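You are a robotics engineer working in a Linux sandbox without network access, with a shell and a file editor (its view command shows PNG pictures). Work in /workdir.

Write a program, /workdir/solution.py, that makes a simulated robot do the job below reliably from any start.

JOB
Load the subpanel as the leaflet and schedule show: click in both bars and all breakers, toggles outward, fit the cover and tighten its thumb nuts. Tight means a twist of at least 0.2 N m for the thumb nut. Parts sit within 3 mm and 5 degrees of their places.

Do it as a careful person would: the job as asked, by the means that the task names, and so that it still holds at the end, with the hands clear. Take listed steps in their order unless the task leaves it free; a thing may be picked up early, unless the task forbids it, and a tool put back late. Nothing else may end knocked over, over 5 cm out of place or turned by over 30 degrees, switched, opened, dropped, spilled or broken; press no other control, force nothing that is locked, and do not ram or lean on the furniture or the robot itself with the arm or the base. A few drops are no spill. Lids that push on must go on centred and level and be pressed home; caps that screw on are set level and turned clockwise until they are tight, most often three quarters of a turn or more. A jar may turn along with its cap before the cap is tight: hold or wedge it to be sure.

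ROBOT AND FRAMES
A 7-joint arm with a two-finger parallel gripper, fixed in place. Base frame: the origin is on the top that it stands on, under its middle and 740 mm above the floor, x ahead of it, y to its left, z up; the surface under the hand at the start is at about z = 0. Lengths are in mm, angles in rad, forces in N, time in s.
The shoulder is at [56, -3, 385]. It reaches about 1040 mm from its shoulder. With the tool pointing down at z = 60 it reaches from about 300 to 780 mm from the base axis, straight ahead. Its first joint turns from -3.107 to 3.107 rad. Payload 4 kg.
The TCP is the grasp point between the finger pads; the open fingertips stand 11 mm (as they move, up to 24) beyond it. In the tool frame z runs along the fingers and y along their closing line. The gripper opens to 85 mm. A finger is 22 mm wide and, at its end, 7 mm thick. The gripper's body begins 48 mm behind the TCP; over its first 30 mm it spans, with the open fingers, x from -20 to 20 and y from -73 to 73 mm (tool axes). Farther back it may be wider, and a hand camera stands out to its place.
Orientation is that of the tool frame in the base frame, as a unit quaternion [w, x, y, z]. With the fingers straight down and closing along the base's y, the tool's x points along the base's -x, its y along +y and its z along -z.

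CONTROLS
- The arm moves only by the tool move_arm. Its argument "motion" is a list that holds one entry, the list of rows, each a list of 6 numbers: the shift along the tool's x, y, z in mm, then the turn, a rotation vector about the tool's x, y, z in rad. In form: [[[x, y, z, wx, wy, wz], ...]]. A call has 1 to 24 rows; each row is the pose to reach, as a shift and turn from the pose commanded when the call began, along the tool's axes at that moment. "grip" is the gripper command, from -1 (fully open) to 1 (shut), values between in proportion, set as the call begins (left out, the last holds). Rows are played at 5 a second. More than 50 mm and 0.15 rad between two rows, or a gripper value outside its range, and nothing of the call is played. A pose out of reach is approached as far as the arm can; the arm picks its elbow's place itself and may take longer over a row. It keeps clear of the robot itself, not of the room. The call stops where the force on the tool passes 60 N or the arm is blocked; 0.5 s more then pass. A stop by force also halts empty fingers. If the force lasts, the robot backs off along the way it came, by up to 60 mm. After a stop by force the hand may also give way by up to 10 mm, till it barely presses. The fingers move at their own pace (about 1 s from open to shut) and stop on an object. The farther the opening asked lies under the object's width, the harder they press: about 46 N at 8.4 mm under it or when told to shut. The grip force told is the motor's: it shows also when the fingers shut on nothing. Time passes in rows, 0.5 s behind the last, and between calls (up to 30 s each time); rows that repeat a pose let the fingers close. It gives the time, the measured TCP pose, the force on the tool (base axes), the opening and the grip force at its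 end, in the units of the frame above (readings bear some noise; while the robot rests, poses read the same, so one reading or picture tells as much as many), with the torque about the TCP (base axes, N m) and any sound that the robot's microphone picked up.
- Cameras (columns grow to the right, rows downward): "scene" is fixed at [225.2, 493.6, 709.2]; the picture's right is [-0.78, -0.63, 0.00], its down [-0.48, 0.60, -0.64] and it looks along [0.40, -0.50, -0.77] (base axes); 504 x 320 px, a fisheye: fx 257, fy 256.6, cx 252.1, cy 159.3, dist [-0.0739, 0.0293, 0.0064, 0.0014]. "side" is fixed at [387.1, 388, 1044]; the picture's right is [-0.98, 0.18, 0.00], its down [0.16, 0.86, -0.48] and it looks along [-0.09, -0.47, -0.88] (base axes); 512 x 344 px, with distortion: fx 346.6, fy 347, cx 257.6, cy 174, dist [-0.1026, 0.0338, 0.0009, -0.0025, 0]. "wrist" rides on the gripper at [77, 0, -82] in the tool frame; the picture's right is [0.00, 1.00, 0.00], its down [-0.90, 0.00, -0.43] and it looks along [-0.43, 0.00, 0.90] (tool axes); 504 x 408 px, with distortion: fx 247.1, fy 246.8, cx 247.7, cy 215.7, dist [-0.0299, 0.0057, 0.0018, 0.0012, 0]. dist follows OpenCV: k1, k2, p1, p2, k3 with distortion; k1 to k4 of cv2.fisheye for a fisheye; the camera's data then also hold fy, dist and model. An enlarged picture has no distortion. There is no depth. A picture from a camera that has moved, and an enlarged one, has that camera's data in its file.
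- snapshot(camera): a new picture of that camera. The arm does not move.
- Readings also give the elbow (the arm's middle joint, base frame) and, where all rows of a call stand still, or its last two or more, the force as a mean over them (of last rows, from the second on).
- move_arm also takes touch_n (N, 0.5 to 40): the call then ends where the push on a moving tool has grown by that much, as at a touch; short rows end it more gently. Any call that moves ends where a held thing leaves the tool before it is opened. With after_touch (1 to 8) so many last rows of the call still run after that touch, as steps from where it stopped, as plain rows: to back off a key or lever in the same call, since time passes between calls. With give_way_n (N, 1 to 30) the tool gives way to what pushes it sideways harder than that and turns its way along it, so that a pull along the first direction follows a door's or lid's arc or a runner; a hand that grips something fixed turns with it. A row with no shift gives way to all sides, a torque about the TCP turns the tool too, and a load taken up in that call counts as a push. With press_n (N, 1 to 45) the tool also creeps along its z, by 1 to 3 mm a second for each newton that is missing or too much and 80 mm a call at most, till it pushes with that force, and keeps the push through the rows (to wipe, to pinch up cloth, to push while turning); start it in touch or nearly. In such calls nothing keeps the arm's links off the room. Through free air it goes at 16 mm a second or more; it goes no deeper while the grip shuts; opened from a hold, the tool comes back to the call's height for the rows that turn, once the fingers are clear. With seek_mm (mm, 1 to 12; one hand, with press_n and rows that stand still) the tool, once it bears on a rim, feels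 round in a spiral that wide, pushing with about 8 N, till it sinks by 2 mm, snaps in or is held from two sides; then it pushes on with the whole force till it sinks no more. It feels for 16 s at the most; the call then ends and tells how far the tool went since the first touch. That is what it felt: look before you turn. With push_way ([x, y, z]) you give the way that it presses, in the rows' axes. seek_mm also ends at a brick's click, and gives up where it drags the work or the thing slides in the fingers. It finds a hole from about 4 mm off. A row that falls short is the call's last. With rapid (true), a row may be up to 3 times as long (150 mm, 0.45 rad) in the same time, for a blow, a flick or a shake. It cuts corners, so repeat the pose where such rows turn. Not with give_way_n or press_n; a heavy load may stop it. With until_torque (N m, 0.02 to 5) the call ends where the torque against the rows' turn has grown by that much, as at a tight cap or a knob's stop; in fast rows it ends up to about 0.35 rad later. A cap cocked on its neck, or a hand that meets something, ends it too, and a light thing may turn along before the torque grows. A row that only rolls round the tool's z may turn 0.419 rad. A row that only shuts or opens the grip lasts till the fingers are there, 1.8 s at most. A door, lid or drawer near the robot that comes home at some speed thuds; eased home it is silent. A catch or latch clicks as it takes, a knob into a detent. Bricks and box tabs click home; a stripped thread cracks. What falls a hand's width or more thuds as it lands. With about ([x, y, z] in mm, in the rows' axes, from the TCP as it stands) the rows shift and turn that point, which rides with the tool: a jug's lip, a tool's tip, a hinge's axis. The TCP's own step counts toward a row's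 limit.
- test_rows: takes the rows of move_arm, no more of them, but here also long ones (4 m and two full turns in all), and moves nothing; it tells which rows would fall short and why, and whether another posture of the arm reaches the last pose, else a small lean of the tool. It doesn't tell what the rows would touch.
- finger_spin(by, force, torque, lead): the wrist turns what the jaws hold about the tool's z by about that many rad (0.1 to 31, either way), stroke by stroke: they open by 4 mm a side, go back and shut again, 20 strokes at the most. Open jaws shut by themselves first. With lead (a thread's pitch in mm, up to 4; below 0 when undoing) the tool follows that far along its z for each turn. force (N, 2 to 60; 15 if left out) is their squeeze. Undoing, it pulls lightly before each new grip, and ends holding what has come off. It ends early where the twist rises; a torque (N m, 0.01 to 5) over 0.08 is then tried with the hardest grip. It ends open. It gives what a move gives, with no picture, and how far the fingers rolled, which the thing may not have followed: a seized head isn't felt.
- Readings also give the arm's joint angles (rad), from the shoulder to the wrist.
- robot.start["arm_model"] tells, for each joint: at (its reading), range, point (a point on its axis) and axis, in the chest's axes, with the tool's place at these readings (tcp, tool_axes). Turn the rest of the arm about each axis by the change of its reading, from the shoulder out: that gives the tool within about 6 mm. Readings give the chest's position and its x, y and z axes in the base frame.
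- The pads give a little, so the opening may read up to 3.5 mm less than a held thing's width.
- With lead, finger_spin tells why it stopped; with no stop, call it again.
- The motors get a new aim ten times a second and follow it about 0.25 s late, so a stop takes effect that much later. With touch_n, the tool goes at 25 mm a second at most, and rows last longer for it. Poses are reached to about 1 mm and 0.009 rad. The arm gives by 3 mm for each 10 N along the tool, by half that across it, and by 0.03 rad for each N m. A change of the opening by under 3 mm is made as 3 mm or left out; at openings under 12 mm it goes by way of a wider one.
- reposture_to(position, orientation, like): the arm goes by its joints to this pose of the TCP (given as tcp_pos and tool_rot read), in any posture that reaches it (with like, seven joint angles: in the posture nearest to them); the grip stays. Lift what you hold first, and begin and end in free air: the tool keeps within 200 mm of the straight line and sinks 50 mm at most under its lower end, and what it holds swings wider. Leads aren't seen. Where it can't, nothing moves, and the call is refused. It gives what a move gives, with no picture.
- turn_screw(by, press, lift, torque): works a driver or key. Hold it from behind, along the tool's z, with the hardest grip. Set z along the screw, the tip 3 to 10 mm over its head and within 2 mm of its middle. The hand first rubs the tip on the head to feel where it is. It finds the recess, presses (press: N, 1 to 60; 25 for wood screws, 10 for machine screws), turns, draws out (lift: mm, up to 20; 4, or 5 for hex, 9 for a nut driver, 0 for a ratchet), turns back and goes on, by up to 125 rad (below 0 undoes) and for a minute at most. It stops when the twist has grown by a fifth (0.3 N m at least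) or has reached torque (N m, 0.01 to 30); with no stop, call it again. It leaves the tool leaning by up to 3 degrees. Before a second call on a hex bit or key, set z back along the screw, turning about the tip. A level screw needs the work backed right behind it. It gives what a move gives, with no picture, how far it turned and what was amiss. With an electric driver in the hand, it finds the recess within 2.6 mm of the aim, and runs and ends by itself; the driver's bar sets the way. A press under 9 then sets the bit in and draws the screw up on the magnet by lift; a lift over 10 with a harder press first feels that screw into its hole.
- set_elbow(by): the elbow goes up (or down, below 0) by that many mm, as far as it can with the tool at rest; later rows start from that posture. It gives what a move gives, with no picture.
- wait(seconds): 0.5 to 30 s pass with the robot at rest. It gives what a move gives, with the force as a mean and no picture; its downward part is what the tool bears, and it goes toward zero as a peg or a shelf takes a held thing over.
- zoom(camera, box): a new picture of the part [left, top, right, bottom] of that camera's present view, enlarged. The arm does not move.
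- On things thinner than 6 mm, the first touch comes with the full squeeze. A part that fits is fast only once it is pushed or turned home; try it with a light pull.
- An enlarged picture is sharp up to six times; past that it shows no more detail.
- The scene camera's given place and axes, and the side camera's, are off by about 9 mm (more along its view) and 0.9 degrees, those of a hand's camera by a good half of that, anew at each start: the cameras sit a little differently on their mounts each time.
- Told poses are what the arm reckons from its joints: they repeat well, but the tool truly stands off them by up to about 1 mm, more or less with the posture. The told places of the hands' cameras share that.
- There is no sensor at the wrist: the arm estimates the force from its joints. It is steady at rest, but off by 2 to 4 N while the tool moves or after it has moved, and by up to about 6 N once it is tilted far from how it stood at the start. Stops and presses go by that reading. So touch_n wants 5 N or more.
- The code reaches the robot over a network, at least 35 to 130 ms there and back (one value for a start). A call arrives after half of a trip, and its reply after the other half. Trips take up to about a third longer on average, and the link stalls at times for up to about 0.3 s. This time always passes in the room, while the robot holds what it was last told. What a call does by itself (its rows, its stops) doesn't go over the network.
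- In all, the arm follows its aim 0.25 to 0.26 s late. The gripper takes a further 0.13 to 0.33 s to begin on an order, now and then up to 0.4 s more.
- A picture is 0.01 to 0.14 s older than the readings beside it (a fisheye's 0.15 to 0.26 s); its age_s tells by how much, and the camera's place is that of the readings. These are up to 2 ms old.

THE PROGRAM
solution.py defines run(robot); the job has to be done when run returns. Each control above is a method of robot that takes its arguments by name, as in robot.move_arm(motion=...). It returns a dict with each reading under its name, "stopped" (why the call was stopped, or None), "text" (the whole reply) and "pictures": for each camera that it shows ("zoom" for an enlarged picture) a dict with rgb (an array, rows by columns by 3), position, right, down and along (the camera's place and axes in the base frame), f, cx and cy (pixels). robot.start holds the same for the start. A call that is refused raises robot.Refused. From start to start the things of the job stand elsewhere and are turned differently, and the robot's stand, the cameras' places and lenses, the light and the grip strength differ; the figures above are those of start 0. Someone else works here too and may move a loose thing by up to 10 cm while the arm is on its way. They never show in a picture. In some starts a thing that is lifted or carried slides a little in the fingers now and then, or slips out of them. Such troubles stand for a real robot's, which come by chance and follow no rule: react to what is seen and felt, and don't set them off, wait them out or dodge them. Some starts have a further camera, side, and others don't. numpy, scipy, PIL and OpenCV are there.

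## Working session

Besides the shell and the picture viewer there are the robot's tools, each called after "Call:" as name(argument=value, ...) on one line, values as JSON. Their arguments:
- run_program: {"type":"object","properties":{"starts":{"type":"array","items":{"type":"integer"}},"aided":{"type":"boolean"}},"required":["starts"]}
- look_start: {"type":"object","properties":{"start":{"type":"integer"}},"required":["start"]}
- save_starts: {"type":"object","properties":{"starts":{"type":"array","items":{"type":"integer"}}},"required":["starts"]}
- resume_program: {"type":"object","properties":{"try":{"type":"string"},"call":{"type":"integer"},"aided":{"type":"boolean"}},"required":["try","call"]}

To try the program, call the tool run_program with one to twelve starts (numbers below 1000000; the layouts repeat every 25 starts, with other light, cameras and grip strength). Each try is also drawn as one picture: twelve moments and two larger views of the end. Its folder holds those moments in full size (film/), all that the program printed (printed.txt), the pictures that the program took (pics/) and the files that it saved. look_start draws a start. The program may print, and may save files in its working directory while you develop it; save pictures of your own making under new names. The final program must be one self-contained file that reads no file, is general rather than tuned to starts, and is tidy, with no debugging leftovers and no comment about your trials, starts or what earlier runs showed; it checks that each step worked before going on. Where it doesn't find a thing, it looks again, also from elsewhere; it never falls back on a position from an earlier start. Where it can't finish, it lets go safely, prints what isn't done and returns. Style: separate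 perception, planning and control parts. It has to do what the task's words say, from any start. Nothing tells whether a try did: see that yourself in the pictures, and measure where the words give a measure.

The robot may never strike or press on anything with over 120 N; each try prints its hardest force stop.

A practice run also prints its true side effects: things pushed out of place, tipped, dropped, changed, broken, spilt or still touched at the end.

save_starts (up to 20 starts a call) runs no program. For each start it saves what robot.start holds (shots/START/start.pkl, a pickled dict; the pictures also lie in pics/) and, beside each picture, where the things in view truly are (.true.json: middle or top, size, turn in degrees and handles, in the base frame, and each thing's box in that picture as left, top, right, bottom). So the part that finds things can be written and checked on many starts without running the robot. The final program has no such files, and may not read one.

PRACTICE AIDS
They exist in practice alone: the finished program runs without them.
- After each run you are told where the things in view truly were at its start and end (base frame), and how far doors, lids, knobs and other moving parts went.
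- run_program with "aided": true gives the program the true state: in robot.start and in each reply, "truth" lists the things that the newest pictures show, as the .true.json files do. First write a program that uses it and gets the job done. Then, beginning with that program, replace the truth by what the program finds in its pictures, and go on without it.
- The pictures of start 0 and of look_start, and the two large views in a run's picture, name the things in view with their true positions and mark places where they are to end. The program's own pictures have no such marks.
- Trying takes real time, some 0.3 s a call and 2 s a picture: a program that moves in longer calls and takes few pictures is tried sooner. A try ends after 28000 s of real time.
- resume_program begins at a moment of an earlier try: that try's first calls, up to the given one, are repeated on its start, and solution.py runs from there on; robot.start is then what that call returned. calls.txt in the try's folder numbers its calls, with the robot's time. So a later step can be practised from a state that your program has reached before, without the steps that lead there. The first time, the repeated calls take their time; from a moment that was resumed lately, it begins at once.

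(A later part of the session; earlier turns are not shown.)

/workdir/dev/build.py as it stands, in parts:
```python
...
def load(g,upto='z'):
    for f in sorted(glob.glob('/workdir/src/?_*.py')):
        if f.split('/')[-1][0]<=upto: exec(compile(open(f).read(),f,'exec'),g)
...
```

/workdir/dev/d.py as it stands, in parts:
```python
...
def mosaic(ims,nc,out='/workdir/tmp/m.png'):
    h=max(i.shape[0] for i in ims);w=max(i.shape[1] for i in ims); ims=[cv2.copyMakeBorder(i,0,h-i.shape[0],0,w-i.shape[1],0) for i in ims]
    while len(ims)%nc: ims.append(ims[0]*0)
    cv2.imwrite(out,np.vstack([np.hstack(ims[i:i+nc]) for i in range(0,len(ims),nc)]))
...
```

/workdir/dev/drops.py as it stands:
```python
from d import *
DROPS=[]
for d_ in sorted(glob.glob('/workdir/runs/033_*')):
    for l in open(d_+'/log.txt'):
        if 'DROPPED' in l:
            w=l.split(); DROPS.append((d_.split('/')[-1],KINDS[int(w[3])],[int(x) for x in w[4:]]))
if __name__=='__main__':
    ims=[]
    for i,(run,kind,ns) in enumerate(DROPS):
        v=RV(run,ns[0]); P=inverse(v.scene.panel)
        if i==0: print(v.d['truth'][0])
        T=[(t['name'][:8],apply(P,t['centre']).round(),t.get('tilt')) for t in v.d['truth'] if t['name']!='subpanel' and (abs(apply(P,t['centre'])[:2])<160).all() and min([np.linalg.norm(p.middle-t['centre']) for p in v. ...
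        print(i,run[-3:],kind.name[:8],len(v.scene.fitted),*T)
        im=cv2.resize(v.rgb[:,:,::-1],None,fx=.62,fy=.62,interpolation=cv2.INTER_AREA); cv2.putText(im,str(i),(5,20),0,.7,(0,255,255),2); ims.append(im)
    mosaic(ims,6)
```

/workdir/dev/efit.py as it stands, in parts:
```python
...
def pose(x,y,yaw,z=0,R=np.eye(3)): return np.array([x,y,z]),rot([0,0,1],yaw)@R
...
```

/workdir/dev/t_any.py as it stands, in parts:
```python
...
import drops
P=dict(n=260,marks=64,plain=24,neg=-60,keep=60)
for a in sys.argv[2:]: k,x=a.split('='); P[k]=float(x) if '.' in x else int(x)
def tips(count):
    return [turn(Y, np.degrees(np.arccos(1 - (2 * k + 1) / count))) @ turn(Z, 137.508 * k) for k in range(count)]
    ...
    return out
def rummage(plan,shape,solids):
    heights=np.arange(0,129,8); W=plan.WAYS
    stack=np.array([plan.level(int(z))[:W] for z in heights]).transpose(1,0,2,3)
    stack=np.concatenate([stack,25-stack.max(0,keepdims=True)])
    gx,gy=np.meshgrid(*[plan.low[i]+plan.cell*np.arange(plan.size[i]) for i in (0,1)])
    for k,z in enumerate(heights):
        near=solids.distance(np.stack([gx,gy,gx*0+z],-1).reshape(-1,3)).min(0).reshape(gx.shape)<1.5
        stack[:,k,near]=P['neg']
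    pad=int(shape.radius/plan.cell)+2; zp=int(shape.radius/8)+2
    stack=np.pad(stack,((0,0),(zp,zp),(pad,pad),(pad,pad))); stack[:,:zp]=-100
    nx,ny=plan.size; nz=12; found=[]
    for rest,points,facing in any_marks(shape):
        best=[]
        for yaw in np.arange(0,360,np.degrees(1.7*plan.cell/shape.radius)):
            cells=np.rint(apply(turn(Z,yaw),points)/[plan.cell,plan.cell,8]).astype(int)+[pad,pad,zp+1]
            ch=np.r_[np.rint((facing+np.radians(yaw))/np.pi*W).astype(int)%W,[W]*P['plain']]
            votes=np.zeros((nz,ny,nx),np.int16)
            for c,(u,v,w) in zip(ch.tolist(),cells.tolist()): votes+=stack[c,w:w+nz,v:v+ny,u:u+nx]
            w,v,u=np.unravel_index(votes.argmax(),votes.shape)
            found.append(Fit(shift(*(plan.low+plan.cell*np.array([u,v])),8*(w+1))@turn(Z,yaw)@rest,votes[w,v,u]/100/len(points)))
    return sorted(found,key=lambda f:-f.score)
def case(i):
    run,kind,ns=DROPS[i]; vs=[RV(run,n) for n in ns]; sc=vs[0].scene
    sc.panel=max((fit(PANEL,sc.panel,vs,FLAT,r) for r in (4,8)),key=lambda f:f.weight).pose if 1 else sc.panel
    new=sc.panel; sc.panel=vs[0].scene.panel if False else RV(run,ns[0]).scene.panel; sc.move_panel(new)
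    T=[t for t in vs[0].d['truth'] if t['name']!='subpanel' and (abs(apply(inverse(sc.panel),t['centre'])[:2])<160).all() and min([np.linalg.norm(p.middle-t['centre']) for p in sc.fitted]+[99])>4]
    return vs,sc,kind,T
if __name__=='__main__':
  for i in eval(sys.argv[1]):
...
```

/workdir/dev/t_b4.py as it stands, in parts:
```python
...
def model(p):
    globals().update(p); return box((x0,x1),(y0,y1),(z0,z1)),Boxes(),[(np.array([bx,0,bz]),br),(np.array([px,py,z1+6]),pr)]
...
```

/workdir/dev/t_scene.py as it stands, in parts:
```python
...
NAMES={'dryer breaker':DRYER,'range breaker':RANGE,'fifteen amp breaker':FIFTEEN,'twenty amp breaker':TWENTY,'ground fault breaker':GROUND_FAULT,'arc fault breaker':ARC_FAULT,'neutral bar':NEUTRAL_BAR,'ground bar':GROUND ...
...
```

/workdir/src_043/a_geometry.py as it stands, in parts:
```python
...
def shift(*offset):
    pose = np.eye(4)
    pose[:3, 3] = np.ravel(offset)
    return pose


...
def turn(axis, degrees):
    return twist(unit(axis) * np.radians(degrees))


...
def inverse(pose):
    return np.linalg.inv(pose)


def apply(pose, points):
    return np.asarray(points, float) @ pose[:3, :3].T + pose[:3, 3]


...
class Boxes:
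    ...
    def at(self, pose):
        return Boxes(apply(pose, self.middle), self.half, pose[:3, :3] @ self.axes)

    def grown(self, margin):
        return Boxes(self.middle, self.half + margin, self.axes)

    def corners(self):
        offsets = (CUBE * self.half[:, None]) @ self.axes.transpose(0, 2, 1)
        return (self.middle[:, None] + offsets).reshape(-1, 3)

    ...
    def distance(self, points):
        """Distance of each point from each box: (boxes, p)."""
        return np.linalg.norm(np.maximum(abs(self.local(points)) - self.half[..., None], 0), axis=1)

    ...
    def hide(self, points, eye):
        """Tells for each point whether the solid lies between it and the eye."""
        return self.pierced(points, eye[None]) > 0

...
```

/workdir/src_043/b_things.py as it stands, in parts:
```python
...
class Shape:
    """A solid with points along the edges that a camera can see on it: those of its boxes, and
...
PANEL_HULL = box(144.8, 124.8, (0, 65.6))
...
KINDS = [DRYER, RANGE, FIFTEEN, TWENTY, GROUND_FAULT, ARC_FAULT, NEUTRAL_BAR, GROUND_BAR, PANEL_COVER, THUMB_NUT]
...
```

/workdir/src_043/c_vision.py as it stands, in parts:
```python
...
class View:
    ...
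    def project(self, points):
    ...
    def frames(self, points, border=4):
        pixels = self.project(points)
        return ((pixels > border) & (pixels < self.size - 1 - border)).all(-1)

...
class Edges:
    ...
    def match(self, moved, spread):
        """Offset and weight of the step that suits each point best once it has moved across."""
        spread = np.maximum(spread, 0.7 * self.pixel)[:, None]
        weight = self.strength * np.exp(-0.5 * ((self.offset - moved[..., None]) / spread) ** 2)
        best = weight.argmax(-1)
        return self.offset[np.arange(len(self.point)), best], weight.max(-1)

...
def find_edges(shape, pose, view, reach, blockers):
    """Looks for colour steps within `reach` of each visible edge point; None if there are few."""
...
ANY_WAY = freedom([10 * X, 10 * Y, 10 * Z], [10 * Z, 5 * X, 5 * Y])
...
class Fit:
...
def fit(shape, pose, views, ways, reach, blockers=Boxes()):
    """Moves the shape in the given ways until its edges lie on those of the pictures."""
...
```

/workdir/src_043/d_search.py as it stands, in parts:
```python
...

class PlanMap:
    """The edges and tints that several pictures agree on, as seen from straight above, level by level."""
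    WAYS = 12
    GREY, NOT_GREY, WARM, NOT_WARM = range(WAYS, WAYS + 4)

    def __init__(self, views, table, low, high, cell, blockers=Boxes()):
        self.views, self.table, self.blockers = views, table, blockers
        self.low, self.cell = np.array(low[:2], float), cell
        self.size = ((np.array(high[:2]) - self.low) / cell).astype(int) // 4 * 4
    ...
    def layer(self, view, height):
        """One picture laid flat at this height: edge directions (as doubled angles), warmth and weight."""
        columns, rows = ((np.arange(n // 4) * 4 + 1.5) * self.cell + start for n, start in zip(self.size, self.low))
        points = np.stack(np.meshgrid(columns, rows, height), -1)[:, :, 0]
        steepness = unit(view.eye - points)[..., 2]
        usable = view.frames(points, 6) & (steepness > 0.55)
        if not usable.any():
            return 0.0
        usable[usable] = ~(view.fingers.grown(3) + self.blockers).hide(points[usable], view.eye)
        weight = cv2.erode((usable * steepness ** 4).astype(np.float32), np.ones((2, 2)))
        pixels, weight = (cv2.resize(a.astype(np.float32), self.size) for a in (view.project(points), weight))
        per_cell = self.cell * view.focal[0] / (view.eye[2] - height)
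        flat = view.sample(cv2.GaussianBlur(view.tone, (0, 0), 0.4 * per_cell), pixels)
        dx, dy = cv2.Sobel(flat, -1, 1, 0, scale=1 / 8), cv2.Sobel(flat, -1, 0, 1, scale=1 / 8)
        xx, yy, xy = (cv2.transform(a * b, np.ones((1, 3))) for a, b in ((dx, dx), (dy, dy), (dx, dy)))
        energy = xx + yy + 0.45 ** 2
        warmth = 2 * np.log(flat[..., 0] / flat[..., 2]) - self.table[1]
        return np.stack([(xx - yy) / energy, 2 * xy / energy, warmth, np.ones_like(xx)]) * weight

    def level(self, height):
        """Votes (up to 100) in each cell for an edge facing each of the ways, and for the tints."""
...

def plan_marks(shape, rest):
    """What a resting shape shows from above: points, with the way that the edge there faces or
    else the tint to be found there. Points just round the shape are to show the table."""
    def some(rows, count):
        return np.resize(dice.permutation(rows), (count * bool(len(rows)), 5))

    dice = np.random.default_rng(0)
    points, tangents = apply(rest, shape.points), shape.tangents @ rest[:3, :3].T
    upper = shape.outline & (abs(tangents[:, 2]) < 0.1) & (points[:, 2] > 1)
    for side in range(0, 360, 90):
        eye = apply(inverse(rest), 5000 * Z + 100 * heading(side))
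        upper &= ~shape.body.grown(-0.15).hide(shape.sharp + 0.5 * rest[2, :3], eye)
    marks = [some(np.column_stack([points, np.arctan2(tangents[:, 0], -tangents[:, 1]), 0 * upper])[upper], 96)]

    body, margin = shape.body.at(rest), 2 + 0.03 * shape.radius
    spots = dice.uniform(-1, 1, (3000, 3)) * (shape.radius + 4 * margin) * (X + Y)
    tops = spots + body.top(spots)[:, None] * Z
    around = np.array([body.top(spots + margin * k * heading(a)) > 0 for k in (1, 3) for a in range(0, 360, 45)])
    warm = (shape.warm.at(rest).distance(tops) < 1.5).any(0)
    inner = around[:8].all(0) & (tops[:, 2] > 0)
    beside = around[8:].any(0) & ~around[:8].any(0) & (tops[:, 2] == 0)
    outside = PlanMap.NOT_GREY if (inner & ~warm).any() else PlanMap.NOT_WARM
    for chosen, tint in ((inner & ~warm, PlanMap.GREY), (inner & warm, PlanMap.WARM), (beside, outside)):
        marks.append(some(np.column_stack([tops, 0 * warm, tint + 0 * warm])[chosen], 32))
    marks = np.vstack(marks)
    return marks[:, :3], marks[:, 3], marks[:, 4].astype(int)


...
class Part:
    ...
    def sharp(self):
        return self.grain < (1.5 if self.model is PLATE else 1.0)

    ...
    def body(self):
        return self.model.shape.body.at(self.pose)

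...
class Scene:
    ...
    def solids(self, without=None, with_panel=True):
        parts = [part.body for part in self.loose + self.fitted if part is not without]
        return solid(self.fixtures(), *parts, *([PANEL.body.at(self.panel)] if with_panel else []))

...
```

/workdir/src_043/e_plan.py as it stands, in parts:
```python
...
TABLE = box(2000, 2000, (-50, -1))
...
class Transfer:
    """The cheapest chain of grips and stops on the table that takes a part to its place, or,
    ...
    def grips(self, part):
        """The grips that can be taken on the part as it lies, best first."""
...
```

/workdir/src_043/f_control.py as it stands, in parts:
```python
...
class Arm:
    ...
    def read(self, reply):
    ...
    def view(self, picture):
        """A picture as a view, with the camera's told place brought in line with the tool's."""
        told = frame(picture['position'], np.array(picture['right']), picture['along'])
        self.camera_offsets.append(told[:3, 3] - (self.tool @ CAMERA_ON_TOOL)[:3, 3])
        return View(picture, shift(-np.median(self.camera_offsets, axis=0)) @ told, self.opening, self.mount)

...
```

View /workdir/tmp/m.png

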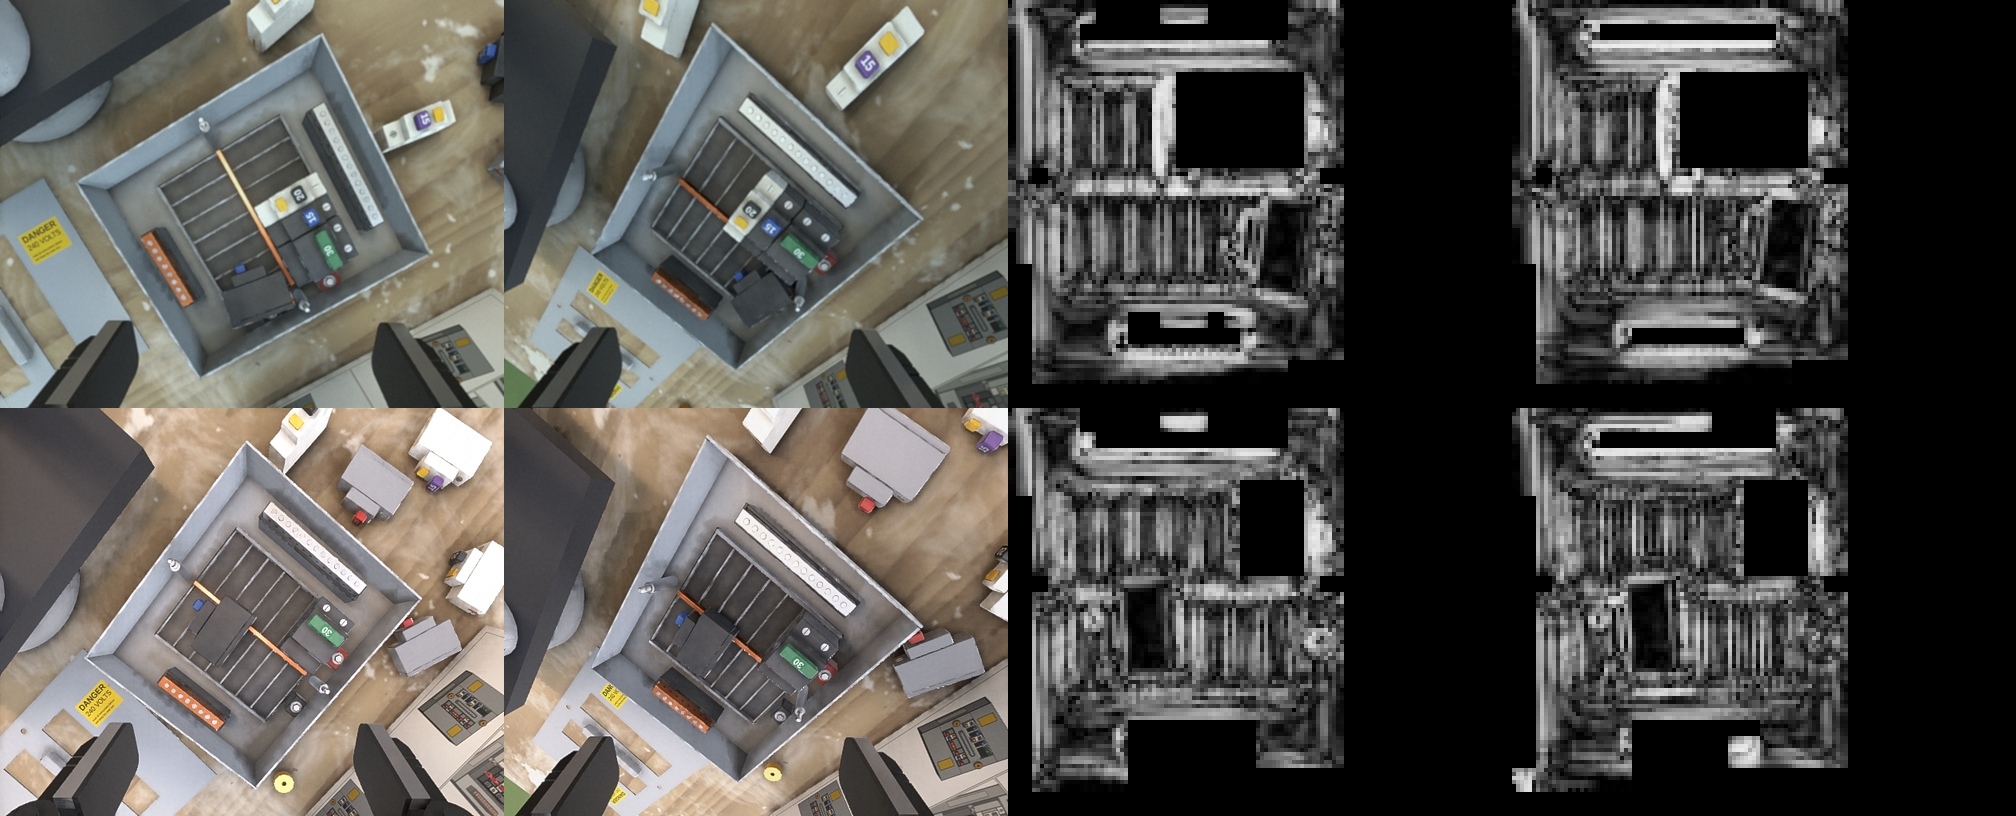

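```bash
cd /workdir && python - <<'EOF'
s=open('dev/t_any.py').read()
s=s.replace("keep=60)","keep=60,lam=1.0,pw=1.0,floor=-10,tw=1)")
s=s.replace("def rummage(plan,shape,solids):","""import copy
def sketch(view,solids):
    shape=Shape(solids,step=4) if not isinstance(solids,Shape) else solids
    seen=view.frames(shape.points); seen[seen]=~shape.body.grown(-.15).hide(shape.sharp[seen],view.eye)
    half=(shape.tangents*shape.lengths[:,None]/2)[seen]
    lines=view.project(np.stack([shape.points[seen]-half,shape.points[seen]+half],1))
    im=np.full(view.rgb.shape,5,np.float32); cv2.polylines(im,np.rint(lines*8).astype(np.int32),False,(15,15,15),P['tw'],cv2.LINE_8,3)
    v=copy.copy(view); v.tone=cv2.GaussianBlur(im,(0,0),.7); return v
def rummage(plan,shape,solids):""")
s=s.replace("""    stack=np.concatenate([stack,25-stack.max(0,keepdims=True)])
""","""    known=Shape(solids[np.linalg.norm(solids.half,axis=1)<300],step=4); plan2=copy.copy(plan); plan2.levels={}; plan2.views=[sketch(v,known) for v in plan.views]
    due=np.array([plan2.level(int(z))[:W] for z in heights]).transpose(1,0,2,3)
    stack=np.concatenate([np.maximum(stack-P['lam']*np.maximum(due,0),P['floor']),P['pw']*(np.minimum(due.max(0,keepdims=True),50)-stack.max(0,keepdims=True))]).astype(np.int16)
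    if shape is None: return stack
""")
open('dev/t_any.py','w').write(s)
EOF
cat > tmp/t.py <<'EOF'
import sys; sys.path.insert(0,'/workdir/dev'); sys.argv=['',"[]"]
from t_any import *
ims=[]
def g(L): return cv2.cvtColor(cv2.resize(np.clip(L,0,255).astype(np.uint8),None,fx=4,fy=4,interpolation=cv2.INTER_NEAREST)[::-1],cv2.COLOR_GRAY2BGR)
for i in (7,11,0):
    vs,sc,kind,T=case(i); solids=sc.solids(); c=PANEL_HULL.at(sc.panel).corners();solids=solids[solids.distance(sc.panel[None,:3,3])[:,0]<260]
    plan=PlanMap(vs,sc.table,c.min(0),c.max(0),3.0,solids); S=rummage(plan,None,solids)
    for z in (3,5,6): ims.append(g(S[:12,z].max(0)*3.5))
    ims.append(g(128+S[12,6]*2))
mosaic(ims,4)
EOF
python tmp/t.py; (timeout 570 python dev/t_any.py "[0,3,7]" > tmp/a.txt &  timeout 570 python dev/t_any.py "[11,15,21]" > tmp/b.txt; wait); cat tmp/a.txt tmp/b.txt
```

```text
0 15 A bre 27s 0.29:37/53 0.28:6/2 0.27:4/19 0.27:37/53 0.27:3/15 0.27:3/17 0.27:26/0 0.27:3/2
3 dryer br 26s 0.22:83/82 0.22:4/1 0.22:76/109 0.22:64/127 0.21:83/82 0.21:86/82 0.21:14/150 0.21:69/115
7 15 A bre 25s 0.21:53/60 0.21:21/55 0.20:50/45 0.20:53/60 0.19:54/52 0.19:68/52 0.19:180/6 0.19:21/55
11 15 A bre 25s 0.23:29/51 0.21:25/72 0.21:87/56 0.21:18/41 0.21:6/14 0.21:28/53 0.21:4/14 0.21:26/51
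15 neutral  32s 0.47:19/126 0.46:11/130 0.45:8/134 0.44:6/2 0.44:12/149 0.44:7/138 0.44:13/143 0.43:19/2
21 15 A bre 25s 0.19:21/45 0.18:19/55 0.18:18/39 0.18:113/33 0.18:27/37 0.18:144/93 0.18:22/24 0.18:170/20
```

View /workdir/tmp/m.png

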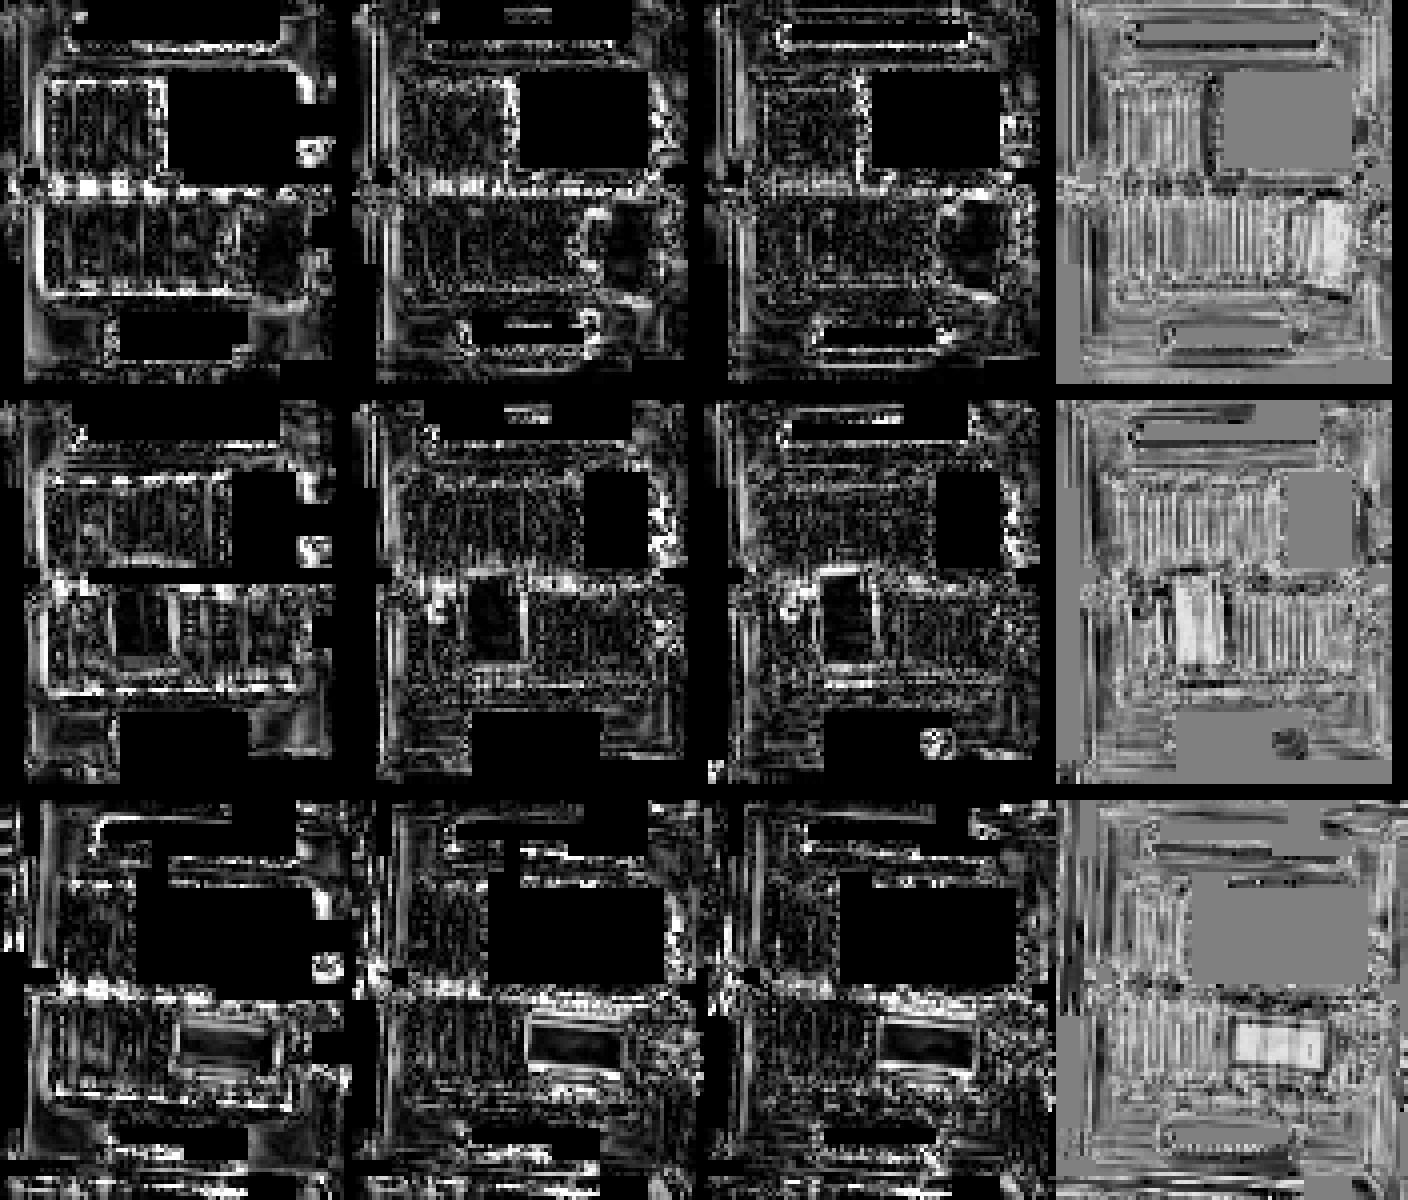

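```bash
cd /workdir && cat > dev/t_any2.py <<'EOF'
from t_any import *
def stage2(i):
    vs,sc,kind,T=case(i); shape=kind.model.shape; t0=time.time(); solids=sc.solids(); solids=solids[solids.distance(sc.panel[None,:3,3])[:,0]<260]
    import os
    if not os.path.exists(f'/workdir/tmp/any{i}.pkl') or P.get('redo'):
        c=PANEL_HULL.at(sc.panel).corners(); plan=PlanMap(vs,sc.table,c.min(0),c.max(0),3.0,solids)
        pickle.dump([(f.pose,f.score) for f in rummage(plan,shape,solids)[:3000]],open(f'/workdir/tmp/any{i}.pkl','wb'))
    F=[Fit(*f) for f in pickle.load(open(f'/workdir/tmp/any{i}.pkl','rb'))]
    gaps=shape.body.gaps([f.pose for f in F],solids+TABLE); F=[f for f,g in zip(F,gaps) if -7<g<9]
    top=[]
    for f in F:
        if all(np.linalg.norm(apply(f.pose,shape.body.corners())-apply(o.pose,shape.body.corners()),axis=1).max()>14 for o in top): top.append(f)
        if len(top)>=P['keep']: break
    R=[]
    for k,f in enumerate(top):
        r=fit(shape,f.pose,vs,ANY_WAY,5,solids); r=fit(shape,r.pose,vs,ANY_WAY,3,solids); R.append((r,k,shape.body.gaps(r.pose,solids+TABLE)[0]))
    pickle.dump([(r.pose,r.score,r.weight,k,g) for r,k,g in R],open(f'/workdir/tmp/fit{i}.pkl','wb'))
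    def err(pose):
        if not T: return ''
        m=apply(pose,shape.middle); t=min(T,key=lambda t:np.linalg.norm(m-t['centre'])); return f"{np.linalg.norm(m-t['centre']):.0f}/{abs(np.degrees(np.arccos(pose[2,2]))-t['tilt']):.0f}"
    R.sort(key=lambda r:-r[0].weight)
    print(i,kind.name[:8],f'{time.time()-t0:.0f}s',*[f'[#{k} s{r.score:.2f} w{r.weight:.0f} g{g:.0f} {err(r.pose)}]' for r,k,g in R[:4]],flush=True)
for i in eval(sys.argv[1]): stage2(i)
EOF
(timeout 570 python dev/t_any2.py "[0,3,7,4,19,1]" > tmp/a.txt &  timeout 570 python dev/t_any2.py "[11,15,21,12,16,22]" > tmp/b.txt; wait); cat tmp/a.txt tmp/b.txt
```

```text
0 15 A bre 8s [#4 s0.55 w630 g-1 2/2] [#21 s0.46 w416 g-2 6/5] [#51 s0.46 w409 g1 9/2] [#7 s0.47 w401 g-7 2/10]
3 dryer br 8s [#0 s0.53 w828 g-1 1/1] [#34 s0.50 w771 g-1 1/0] [#20 s0.43 w470 g-0 1/0] [#7 s0.41 w425 g-1 2/2]
7 15 A bre 8s [#17 s0.32 w61 g-0 131/14] [#54 s0.30 w5 g-6 7/13] [#6 s0.30 w-14 g11 50/15] [#19 s0.28 w-41 g-9 58/53]
4 15 A bre 30s [#36 s0.30 w30 g-0 51/57] [#21 s0.30 w27 g4 48/67] [#14 s0.32 w16 g-5 53/80] [#41 s0.31 w11 g-1 37/172]
19 ground f 33s [#13 s0.48 w350 g-5 ] [#1 s0.44 w328 g-6 ] [#9 s0.42 w282 g-3 ] [#22 s0.42 w277 g-5 ]
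1 ground f 35s [#0 s0.66 w910 g-0 3/1] [#43 s0.66 w896 g-0 3/2] [#53 s0.65 w886 g-0 3/1] [#12 s0.65 w884 g-0 3/1]
11 15 A bre 8s [#55 s0.62 w929 g1 1/0] [#52 s0.57 w761 g1 1/0] [#9 s0.44 w345 g-2 4/5] [#42 s0.37 w137 g-2 12/0]
15 neutral  8s [#13 s0.82 w1000 g-0 1/1] [#8 s0.82 w999 g-0 1/1] [#10 s0.69 w912 g-0 1/137] [#37 s0.74 w869 g-0 5/1]
21 15 A bre 8s [#1 s0.31 w65 g-5 115/30] [#54 s0.33 w44 g-8 120/26] [#5 s0.29 w8 g2 156/78] [#45 s0.30 w1 g-6 173/16]
12 ground f 32s [#2 s0.68 w883 g-0 1/0] [#1 s0.68 w883 g-0 1/0] [#10 s0.68 w882 g-0 1/0] [#7 s0.68 w879 g-0 1/0]
16 ground b 27s [#27 s0.82 w722 g0 25/1] [#15 s0.82 w720 g0 25/1] [#6 s0.70 w631 g1 25/135] [#30 s0.74 w619 g0 27/1]
22 ground f 32s [#7 s0.62 w772 g-0 1/0] [#44 s0.64 w757 g-0 1/0] [#17 s0.60 w691 g-0 1/0] [#0 s0.60 w674 g-0 1/0]
```

```bash
cd /workdir && cat > dev/t_true.py <<'EOF'
from t_any import *
from t_scene import NAMES
for i in eval(sys.argv[1]):
    vs,sc,kind,T=case(i); solids=sc.solids(); solids=solids[solids.distance(sc.panel[None,:3,3])[:,0]<260]; out=[]
    for t in T:
        if t['name'] not in NAMES: continue
        shape=NAMES[t['name']].model.shape; c=np.array(t['centre']); G=[]
        for yaw in range(0,360,6):
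            for az in range(0,360,10):
                R=turn(Z,yaw)@turn(Y,t['tilt'])@turn(Z,az)
                G.append(shift(c)@R@shift(-shape.middle))
        G=np.array(G); gaps=shape.body.gaps(G,solids+TABLE); G=G[gaps>-4]
        def quick(pose):
            e=find_edges(shape,pose,vs[0],2.5,solids); return -1e9 if e is None else (e.match(np.zeros(len(e.point)),1.5)[1]-.4)@e.length
        G=sorted(G,key=lambda g:-quick(g))[:25]
        R=[fit(shape,fit(shape,g,vs,ANY_WAY,4,solids).pose,vs,ANY_WAY,2,solids) for g in G]
        if not R: continue
        r=max(R,key=lambda r:r.weight); out.append((KINDS.index(NAMES[t['name']]),r.pose,r.score,r.weight))
        print(i,t['name'][:9],f's{r.score:.2f} w{r.weight:.0f}',(apply(r.pose,shape.middle)-c).round(),flush=True)
    pickle.dump(out,open(f'/workdir/tmp/true{i}.pkl','wb'))
EOF
sed -i "s/or P.get('redo')/or P.get('redo')/" dev/t_any2.py; sed -i "s/for p in sc.fitted\]+\[99\])>4\]/for p in sc.fitted]+[99])>9]/" dev/t_any.py
(timeout 575 python dev/t_true.py "range(0,11)" > tmp/a.txt &  timeout 575 python dev/t_true.py "range(11,23)" > tmp/b.txt; wait); cat tmp/a.txt tmp/b.txt | paste - - -
```

```text
0 fifteen a s0.55 w632 [-2. -1.  0.]	1 fifteen a s0.60 w738 [-1. -0.  0.]	1 ground fa s0.66 w912 [-2.  1. -1.]
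2 fifteen a s0.56 w677 [-1. -1. -1.]	2 ground fa s0.65 w863 [-2.  2. -0.]	2 arc fault s0.62 w641 [-2. -1. -1.]
3 dryer bre s0.53 w830 [-1.  1.  0.]	4 dryer bre s0.51 w796 [-1. -1.  0.]	4 fifteen a s0.55 w650 [-0. -0.  0.]
5 dryer bre s0.52 w764 [-0. -1. -0.]	5 ground fa s0.71 w1067 [ 1.  0. -1.]	5 fifteen a s0.57 w647 [ 0. -1. -1.]
6 dryer bre s0.52 w827 [-1. -1.  0.]	6 fifteen a s0.57 w645 [ 1. -0. -0.]	6 ground fa s0.73 w1126 [0. 0. 0.]
6 fifteen a s0.59 w716 [-0. -0.  0.]	7 fifteen a s0.51 w577 [-0.  1.  0.]	8 fifteen a s0.53 w654 [-0.  0.  1.]
8 fifteen a s0.53 w592 [-0.  1.  0.]	9 fifteen a s0.50 w543 [-0. -0. -0.]	9 ground fa s0.66 w914 [-0.  1. -0.]
9 fifteen a s0.31 w41 [ 0.  1. -0.]	10 fifteen a s0.53 w611 [-0.  1.  0.]	10 ground fa s0.64 w876 [-1.  1.  1.]
10 fifteen a s0.40 w290 [0. 1. 0.]	10 twenty am s0.63 w811 [-0.  0.  1.]	11 fifteen a s0.62 w935 [ 0. -1.  1.]
12 fifteen a s0.58 w823 [-0. -1.  1.]	12 ground fa s0.68 w884 [-1.  0.  0.]	13 fifteen a s0.64 w928 [ 0. -1.  1.]
13 fifteen a s0.65 w903 [-0.  0.  0.]	13 ground fa s0.68 w869 [-0. -0.  0.]	14 fifteen a s0.59 w798 [-0. -0.  0.]
14 fifteen a s0.64 w956 [-2.  1. -1.]	14 fifteen a s0.64 w882 [-0.  1.  0.]	14 ground fa s0.67 w875 [-1.  0.  0.]
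15 neutral b s0.82 w1003 [ 0.  0. -0.]	16 neutral b s0.86 w1066 [ 1. -0. -0.]	16 ground ba s0.77 w662 [-1. -0. -0.]
17 neutral b s0.85 w1037 [-0. -1. -1.]	17 ground ba s0.78 w668 [-1. -0. -1.]	17 dryer bre s0.66 w1090 [ 0. -0. -0.]
18 neutral b s0.81 w948 [-1. -1. -1.]	18 ground ba s0.78 w617 [ 0. -1. -1.]	18 dryer bre s0.65 w952 [ 0. -0. -0.]
18 fifteen a s0.61 w804 [ 0. -1.  0.]	21 fifteen a s0.59 w758 [-0.  0. -0.]	22 fifteen a s0.60 w764 [-0.  1. -0.]
22 ground fa s0.64 w770 [-1. -0. -1.]		
```

```bash
cd /workdir && cat > dev/t_any3.py <<'EOF'
from drops import *
import copy
from t_any import case,tips
P=dict(n=260,step=7,pstep=9,neg=-40,lam=1.0,pw=1.0,floor=-10,thr=0.45,dil=0,cap=50,cell=3.0,tol=0,pb=0,pw2=1.0,k=1)
for a in sys.argv[2:]: k,x=a.split('='); P[k]=float(x) if '.' in x else int(x)
src=open('/workdir/src/d_search.py').read(); a=src.index('class PlanMap'); exec(src[a:src.index('def plan_marks')].replace('0.45 ** 2',"P['thr'] ** 2"))
def thin(points,step):
    keep=[]
    for k in np.random.default_rng(0).permutation(len(points)):
        if not keep or np.linalg.norm(points[keep]-points[k],axis=1).min()>step: keep.append(k)
    return np.array(keep)
@lru_cache(maxsize=None)
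def any_marks(shape):
    out=[]; faces=np.vstack([shape.body.faces(share)[0] for share in (0.25,0.5,0.75)])
    faces=faces[np.linalg.norm(faces[:,None]-shape.points,axis=2).min(1)>4]
    for tip in tips(P['n']):
        rest=tip@shift(-shape.middle); up=rest[2,:3]; eye=shape.middle+5000*up
        t=shape.tangents@rest[:3,:3].T
        e=np.flatnonzero(shape.outline&(abs(t[:,2])<.75)&~shape.body.grown(-.15).hide(shape.sharp+.5*up,eye))
        E=apply(rest,shape.points[e]); k=thin(E*[1,1,0],P['step']); E,e=E[k],e[k]
        F=apply(rest,faces[~shape.body.hide(faces,eye)]); F=F[np.linalg.norm((F[:,None]-E)[...,:2],axis=2).min(1)>5]; F=F[thin(F*[1,1,0],P['pstep'])] if len(F) else F
        out.append((rest,np.vstack([E,F]),np.arctan2(t[e,0],-t[e,1])))
    return out
def sketch(view,shape):
    seen=view.frames(shape.points); seen[seen]=~shape.body.grown(-.15).hide(shape.sharp[seen],view.eye)
    half=(shape.tangents*shape.lengths[:,None]/2)[seen]
    lines=view.project(np.stack([shape.points[seen]-half,shape.points[seen]+half],1))
    im=np.full(view.rgb.shape,5,np.float32); cv2.polylines(im,np.rint(lines*8).astype(np.int32),False,(15,15,15),1,cv2.LINE_8,3)
    v=copy.copy(view); v.tone=cv2.GaussianBlur(im,(0,0),.7); return v
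def each(f,S): return np.array([[f(im) for im in ch] for ch in S])
def evidence(views,table,low,high,solids):
    heights=np.arange(0,129,8); W=12; known=Shape(solids[np.linalg.norm(solids.half,axis=1)<300],step=4)
    plan,plan2=(PlanMap(v,table,low,high,P['cell'],solids) for v in (views,[sketch(v,known) for v in views]))
    stack,due=(np.array([p.level(int(z))[:W] for z in heights]).transpose(1,0,2,3).astype(np.float32) for p in (plan,plan2))
    wide=each(lambda im:cv2.dilate(im,np.ones((3,3))),due) if P['dil']==1 else each(lambda im:cv2.GaussianBlur(im,(0,0),1),due) if P['dil']==2 else due
    wide=np.maximum(wide,0)
    edges=np.maximum(stack-P['lam']*wide,P['floor']) if P['k']==1 else np.maximum(stack,P['floor'])*(1-np.minimum(P['lam']*wide/100,1))
    if P['tol']==1: edges=each(lambda im:cv2.dilate(im,np.ones((2,2))),edges)
    if P['tol']==2: edges=each(lambda im:im-cv2.GaussianBlur(im,(0,0),4),edges)
    if P['tol']==3: edges=each(lambda im:cv2.GaussianBlur(im,(0,0),.6)-cv2.GaussianBlur(im,(0,0),4),edges)
    plain=P['pw']*(np.minimum(due.max(0,keepdims=True),P['cap'])-P['pw2']*stack.max(0,keepdims=True)+P['pb'])
    stack=np.concatenate([edges,plain]).astype(np.int16)
    gx,gy=np.meshgrid(*[plan.low[i]+plan.cell*np.arange(plan.size[i]) for i in (0,1)])
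    for k,z in enumerate(heights):
        stack[:,k,solids.distance(np.stack([gx,gy,gx*0+z],-1).reshape(-1,3)).min(0).reshape(gx.shape)<1.5]=P['neg']
    return plan,stack
def rummage(plan,stack,shape):
    pad=int(shape.radius/plan.cell)+2; zp=int(shape.radius/8)+2; W=12
    stack=np.pad(stack,((0,0),(zp,zp),(pad,pad),(pad,pad))); stack[:,:zp]=-100
    nx,ny=plan.size; nz=11; found=[]
    for rest,points,facing in any_marks(shape):
        for yaw in np.arange(0,360,np.degrees(1.7*plan.cell/shape.radius)):
            cells=np.rint(apply(turn(Z,yaw),points)/[plan.cell,plan.cell,8]).astype(int)+[pad,pad,zp+1]
            ch=np.r_[np.rint((facing+np.radians(yaw))/np.pi*W).astype(int)%W,[W]*(len(points)-len(facing))].astype(int)
            votes=np.zeros((nz,ny,nx),np.int16)
            for c,(u,v,w) in zip(ch.tolist(),cells.tolist()): votes+=stack[c,w:w+nz,v:v+ny,u:u+nx]
            w,v,u=np.unravel_index(votes.argmax(),votes.shape)
            found.append(Fit(shift(*(plan.low+plan.cell*np.array([u,v])),8*(w+1))@turn(Z,yaw)@rest,votes[w,v,u]/100/len(points)**.5))
    return sorted(found,key=lambda f:-f.score)
def setup(i):
    vs,sc,kind,T=case(i); truth=pickle.load(open(f'/workdir/tmp/true{i}.pkl','rb')); shape=kind.model.shape
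    old=pickle.load(open(f'/workdir/tmp/true{i-1}.pkl','rb')) if i and DROPS[i-1][0]==DROPS[i][0] else []
    mine=max([t for t in truth if KINDS[t[0]] is kind],key=lambda t:min([np.linalg.norm(apply(t[1],shape.middle)-apply(o[1],shape.middle)) for o in old if o[0]==t[0]]+[999]),default=None)
    sc.loose+=[Part(KINDS[t[0]].model,t[1],.6,{KINDS[t[0]]:0},1) for t in truth if t is not mine]
    return vs,sc,kind,mine and mine[1]
if __name__=='__main__':
  out=[]
  for i in eval(sys.argv[1]):
    vs,sc,kind,true=setup(i); shape=kind.model.shape; solids=sc.solids(); solids=solids[solids.distance(sc.panel[None,:3,3])[:,0]<260]
    c=PANEL_HULL.at(sc.panel).corners(); F=rummage(*evidence(vs,sc.table,c.min(0),c.max(0),solids),shape)[:3000]
    gaps=shape.body.gaps([f.pose for f in F],solids+TABLE); F=[f for f,g in zip(F,gaps) if -7<g<9]
    C=shape.body[:3].corners(); e=[min(np.linalg.norm(apply(f.pose@turn(Z,y),C)-apply(true,C),axis=1).max() for y in (0,180)) for f in F]
    k=next((k for k,x in enumerate(e) if x<11),None); far=next(f.score for f,x in zip(F,e) if x>25)
    out.append(f"{i}:#{k}"+(f"({F[k].score/far:.2f})" if k is not None else ''))
  print(*sys.argv[2:],'|',*out,flush=True)
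EOF
cat > tmp/v.sh <<'EOF'
cd /workdir; printf '%s\n' "$@" | xargs -P2 -I{} sh -c 'OMP_NUM_THREADS=1 python dev/t_any3.py "${CASES:-[3,4,7,8,11,21]}" {}'
EOF
time timeout 578 bash tmp/v.sh "thr=0.45" "thr=0.25" "thr=0.25 k=2" "thr=0.25 tol=3 k=2"  "thr=0.25 dil=2 tol=3" "thr=0.25 k=2 pw=2.0"
```

```text
thr=0.45 | 3:#3(1.14) 4:#60(0.84) 7:#3(0.90) 8:#7(1.00) 11:#1(1.04) 21:#33(0.87)
thr=0.25 | 3:#4(0.99) 4:#31(0.90) 7:#3(0.90) 8:#6(0.99) 11:#7(0.96) 21:#32(0.86)
thr=0.25 tol=3 k=2 | 3:#1009(0.73) 4:#18(0.91) 7:#None 8:#1(1.10) 11:#1(0.96) 21:#29(0.91)
thr=0.25 k=2 | 3:#4(1.02) 4:#21(0.92) 7:#2(0.95) 8:#2(1.07) 11:#3(0.98) 21:#46(0.83)
thr=0.25 dil=2 tol=3 | 3:#None 4:#51(0.86) 7:#2(0.86) 8:#0(1.06) 11:#3(0.96) 21:#17(0.93)
thr=0.25 k=2 pw=2.0 | 3:#159(0.82) 4:#30(0.91) 7:#17(0.85) 8:#2(1.05) 11:#6(0.93) 21:#30(0.90)
real	5m2.424s
user	9m47.077s
sys	0m3.571s
```

```bash
cd /workdir && sed -i 's/    for k,z in enumerate(heights):/    for k,z in enumerate(heights if P["neg"]<1 else []):/' dev/t_any3.py && export CASES="[0,2,3,4,6,7,9,13,14,16,17,18,21]" && (bash tmp/v.sh "k=1" "k=2" "k=2 neg=1" "k=2 cap=100 pw=0.7" "k=2 n=160"  "k=2 neg=-80 pb=10" > tmp/a.txt 2>&1 &) ; sleep 575; cat tmp/a.txt
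```

```text
k=1 | 0:#3(1.04) 2:#0(1.19) 3:#3(1.14) 4:#60(0.84) 6:#3(1.03) 7:#3(0.90) 9:#0(1.12) 13:#1(1.09) 14:#5(0.98) 16:#1(0.99) 17:#14(0.90) 18:#4(1.01) 21:#33(0.87)
k=2 | 0:#5(0.99) 2:#0(1.19) 3:#3(1.10) 4:#30(0.93) 6:#5(1.00) 7:#4(0.93) 9:#0(1.14) 13:#0(1.11) 14:#9(0.97) 16:#2(0.99) 17:#5(0.98) 18:#6(0.98) 21:#58(0.83)
k=2 neg=1 | 0:#6(0.99) 2:#0(1.19) 3:#3(1.10) 4:#33(0.93) 6:#6(0.97) 7:#10(0.90) 9:#0(1.14) 13:#0(1.11) 14:#7(0.97) 16:#2(0.99) 17:#5(0.98) 18:#2(1.00) 21:#32(0.85)
k=2 cap=100 pw=0.7 | 0:#1(1.04) 2:#0(1.19) 3:#3(1.07) 4:#48(0.87) 6:#None 7:#5(0.97) 9:#0(1.10) 13:#0(1.11) 14:#42(0.88) 16:#2(0.99) 17:#6(0.96) 18:#1(1.00) 21:#118(0.78)
k=2 n=160 | 0:#0(1.01) 2:#0(1.09) 3:#1(0.93) 4:#14(0.92) 6:#None 7:#0(1.06) 9:#0(1.13) 13:#0(1.15) 14:#49(0.83) 16:#7(0.94) 17:#0(1.03) 18:#10(0.98) 21:#22(0.91)
```

```bash
sleep 120; cat /workdir/tmp/a.txt; pgrep -f t_any3 | wc -l
```

```text
k=1 | 0:#3(1.04) 2:#0(1.19) 3:#3(1.14) 4:#60(0.84) 6:#3(1.03) 7:#3(0.90) 9:#0(1.12) 13:#1(1.09) 14:#5(0.98) 16:#1(0.99) 17:#14(0.90) 18:#4(1.01) 21:#33(0.87)
k=2 | 0:#5(0.99) 2:#0(1.19) 3:#3(1.10) 4:#30(0.93) 6:#5(1.00) 7:#4(0.93) 9:#0(1.14) 13:#0(1.11) 14:#9(0.97) 16:#2(0.99) 17:#5(0.98) 18:#6(0.98) 21:#58(0.83)
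k=2 neg=1 | 0:#6(0.99) 2:#0(1.19) 3:#3(1.10) 4:#33(0.93) 6:#6(0.97) 7:#10(0.90) 9:#0(1.14) 13:#0(1.11) 14:#7(0.97) 16:#2(0.99) 17:#5(0.98) 18:#2(1.00) 21:#32(0.85)
k=2 cap=100 pw=0.7 | 0:#1(1.04) 2:#0(1.19) 3:#3(1.07) 4:#48(0.87) 6:#None 7:#5(0.97) 9:#0(1.10) 13:#0(1.11) 14:#42(0.88) 16:#2(0.99) 17:#6(0.96) 18:#1(1.00) 21:#118(0.78)
k=2 n=160 | 0:#0(1.01) 2:#0(1.09) 3:#1(0.93) 4:#14(0.92) 6:#None 7:#0(1.06) 9:#0(1.13) 13:#0(1.15) 14:#49(0.83) 16:#7(0.94) 17:#0(1.03) 18:#10(0.98) 21:#22(0.91)
k=2 neg=-80 pb=10 | 0:#4(0.99) 2:#0(1.15) 3:#3(1.03) 4:#26(0.94) 6:#5(1.00) 7:#7(0.92) 9:#0(1.12) 13:#0(1.08) 14:#1(1.00) 16:#2(0.99) 17:#3(0.98) 18:#4(0.98) 21:#77(0.82)
0
```

```bash
cd /workdir && cat > dev/t_lg.py <<'EOF'
import sys; sys.argv=sys.argv[:2]
from t_any3 import *
for i in eval(sys.argv[1]):
    vs,sc,kind,true=setup(i)
    if true is None: continue
    for alone in (0,1):
        if alone:
            n=len(sc.loose); sc.loose=[p for p in sc.loose if p is not part and not p.lodged]
            if len(sc.loose)==n-1: break
        part=Part(kind.model,true,.6,{kind:0},1); sc.loose.append(part); t0=time.time()
        G=Transfer(sc,part,None).grips(part)
        print(i,'alone' if alone else '',kind.name[:8],apply(inverse(sc.panel),part.middle).round(),len(G),[(int(g.width),round(np.degrees(np.arccos(-(true@g.pose)[2,2]))),g.play) for g in G[:2]],f'{time.time()-t0:.0f}s',flush=True)
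        if G: break
EOF
python dev/t_lg.py "range(0,11)" > tmp/a.txt & python dev/t_lg.py "range(11,23)" > tmp/b.txt; wait; cat tmp/a.txt tmp/b.txt
```

```text
0  15 A bre [46. 35. 31.] 18 [(42, 14, 5.5), (42, 14, 5.5)] 2s
1  ground f [ 81. -19.  46.] 3 [(44, 39, 9.0), (44, 46, 2.0)] 1s
2  arc faul [96. 69. 45.] 0 [] 1s
2 alone arc faul [96. 69. 45.] 0 [] 1s
3  dryer br [46. 36. 54.] 813 [(42, 7, 2.0), (42, 13, 2.0)] 1s
4  15 A bre [-60.   7.  33.] 75 [(42, 1, 2.0), (42, 1, 2.0)] 1s
5  ground f [ 12. -51.  36.] 0 [] 1s
5 alone ground f [ 12. -51.  36.] 23 [(42, 17, 9.0), (42, 17, 9.0)] 1s
6  15 A bre [-49.  79.  37.] 4 [(42, 25, 2.0), (42, 17, 5.5)] 1s
7  15 A bre [42. 72. 35.] 0 [] 1s
8  15 A bre [39.  2. 37.] 4 [(44, 8, 5.5), (44, 8, 5.5)] 1s
9  ground f [83. 67. 59.] 73 [(44, 7, 2.0), (44, 12, 2.0)] 1s
10  20 A bre [ 48. -77.  33.] 0 [] 1s
10 alone 20 A bre [ 48. -77.  33.] 9 [(42, 14, 9.0), (42, 14, 9.0)] 1s
11  15 A bre [ 24. -36.  37.] 90 [(42, 17, 2.0), (42, 17, 2.0)] 1s
12  ground f [89. 75. 33.] 0 [] 1s
12 alone ground f [89. 75. 33.] 0 [] 1s
13  15 A bre [27. 58. 46.] 68 [(76, 11, 2.0), (76, 13, 2.0)] 1s
14  15 A bre [-105.   96.   75.] 253 [(76, 10, 2.0), (76, 14, 2.0)] 1s
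15  neutral  [-69. -81.  38.] 0 [] 2s
16  ground b [  1. -67.  33.] 273 [(18, 15, 2.0), (18, 20, 2.0)] 2s
17  dryer br [-64.  34.  52.] 475 [(42, 9, 2.0), (42, 14, 2.0)] 1s
18  15 A bre [76.  9. 41.] 195 [(42, 23, 2.0), (42, 21, 2.0)] 1s
21  15 A bre [-135.  -20.   77.] 400 [(42, 9, 2.0), (42, 53, 2.0)] 1s
22  ground f [45. 89. 51.] 14 [(44, 7, 14.0), (44, 7, 8.0)] 1s
```

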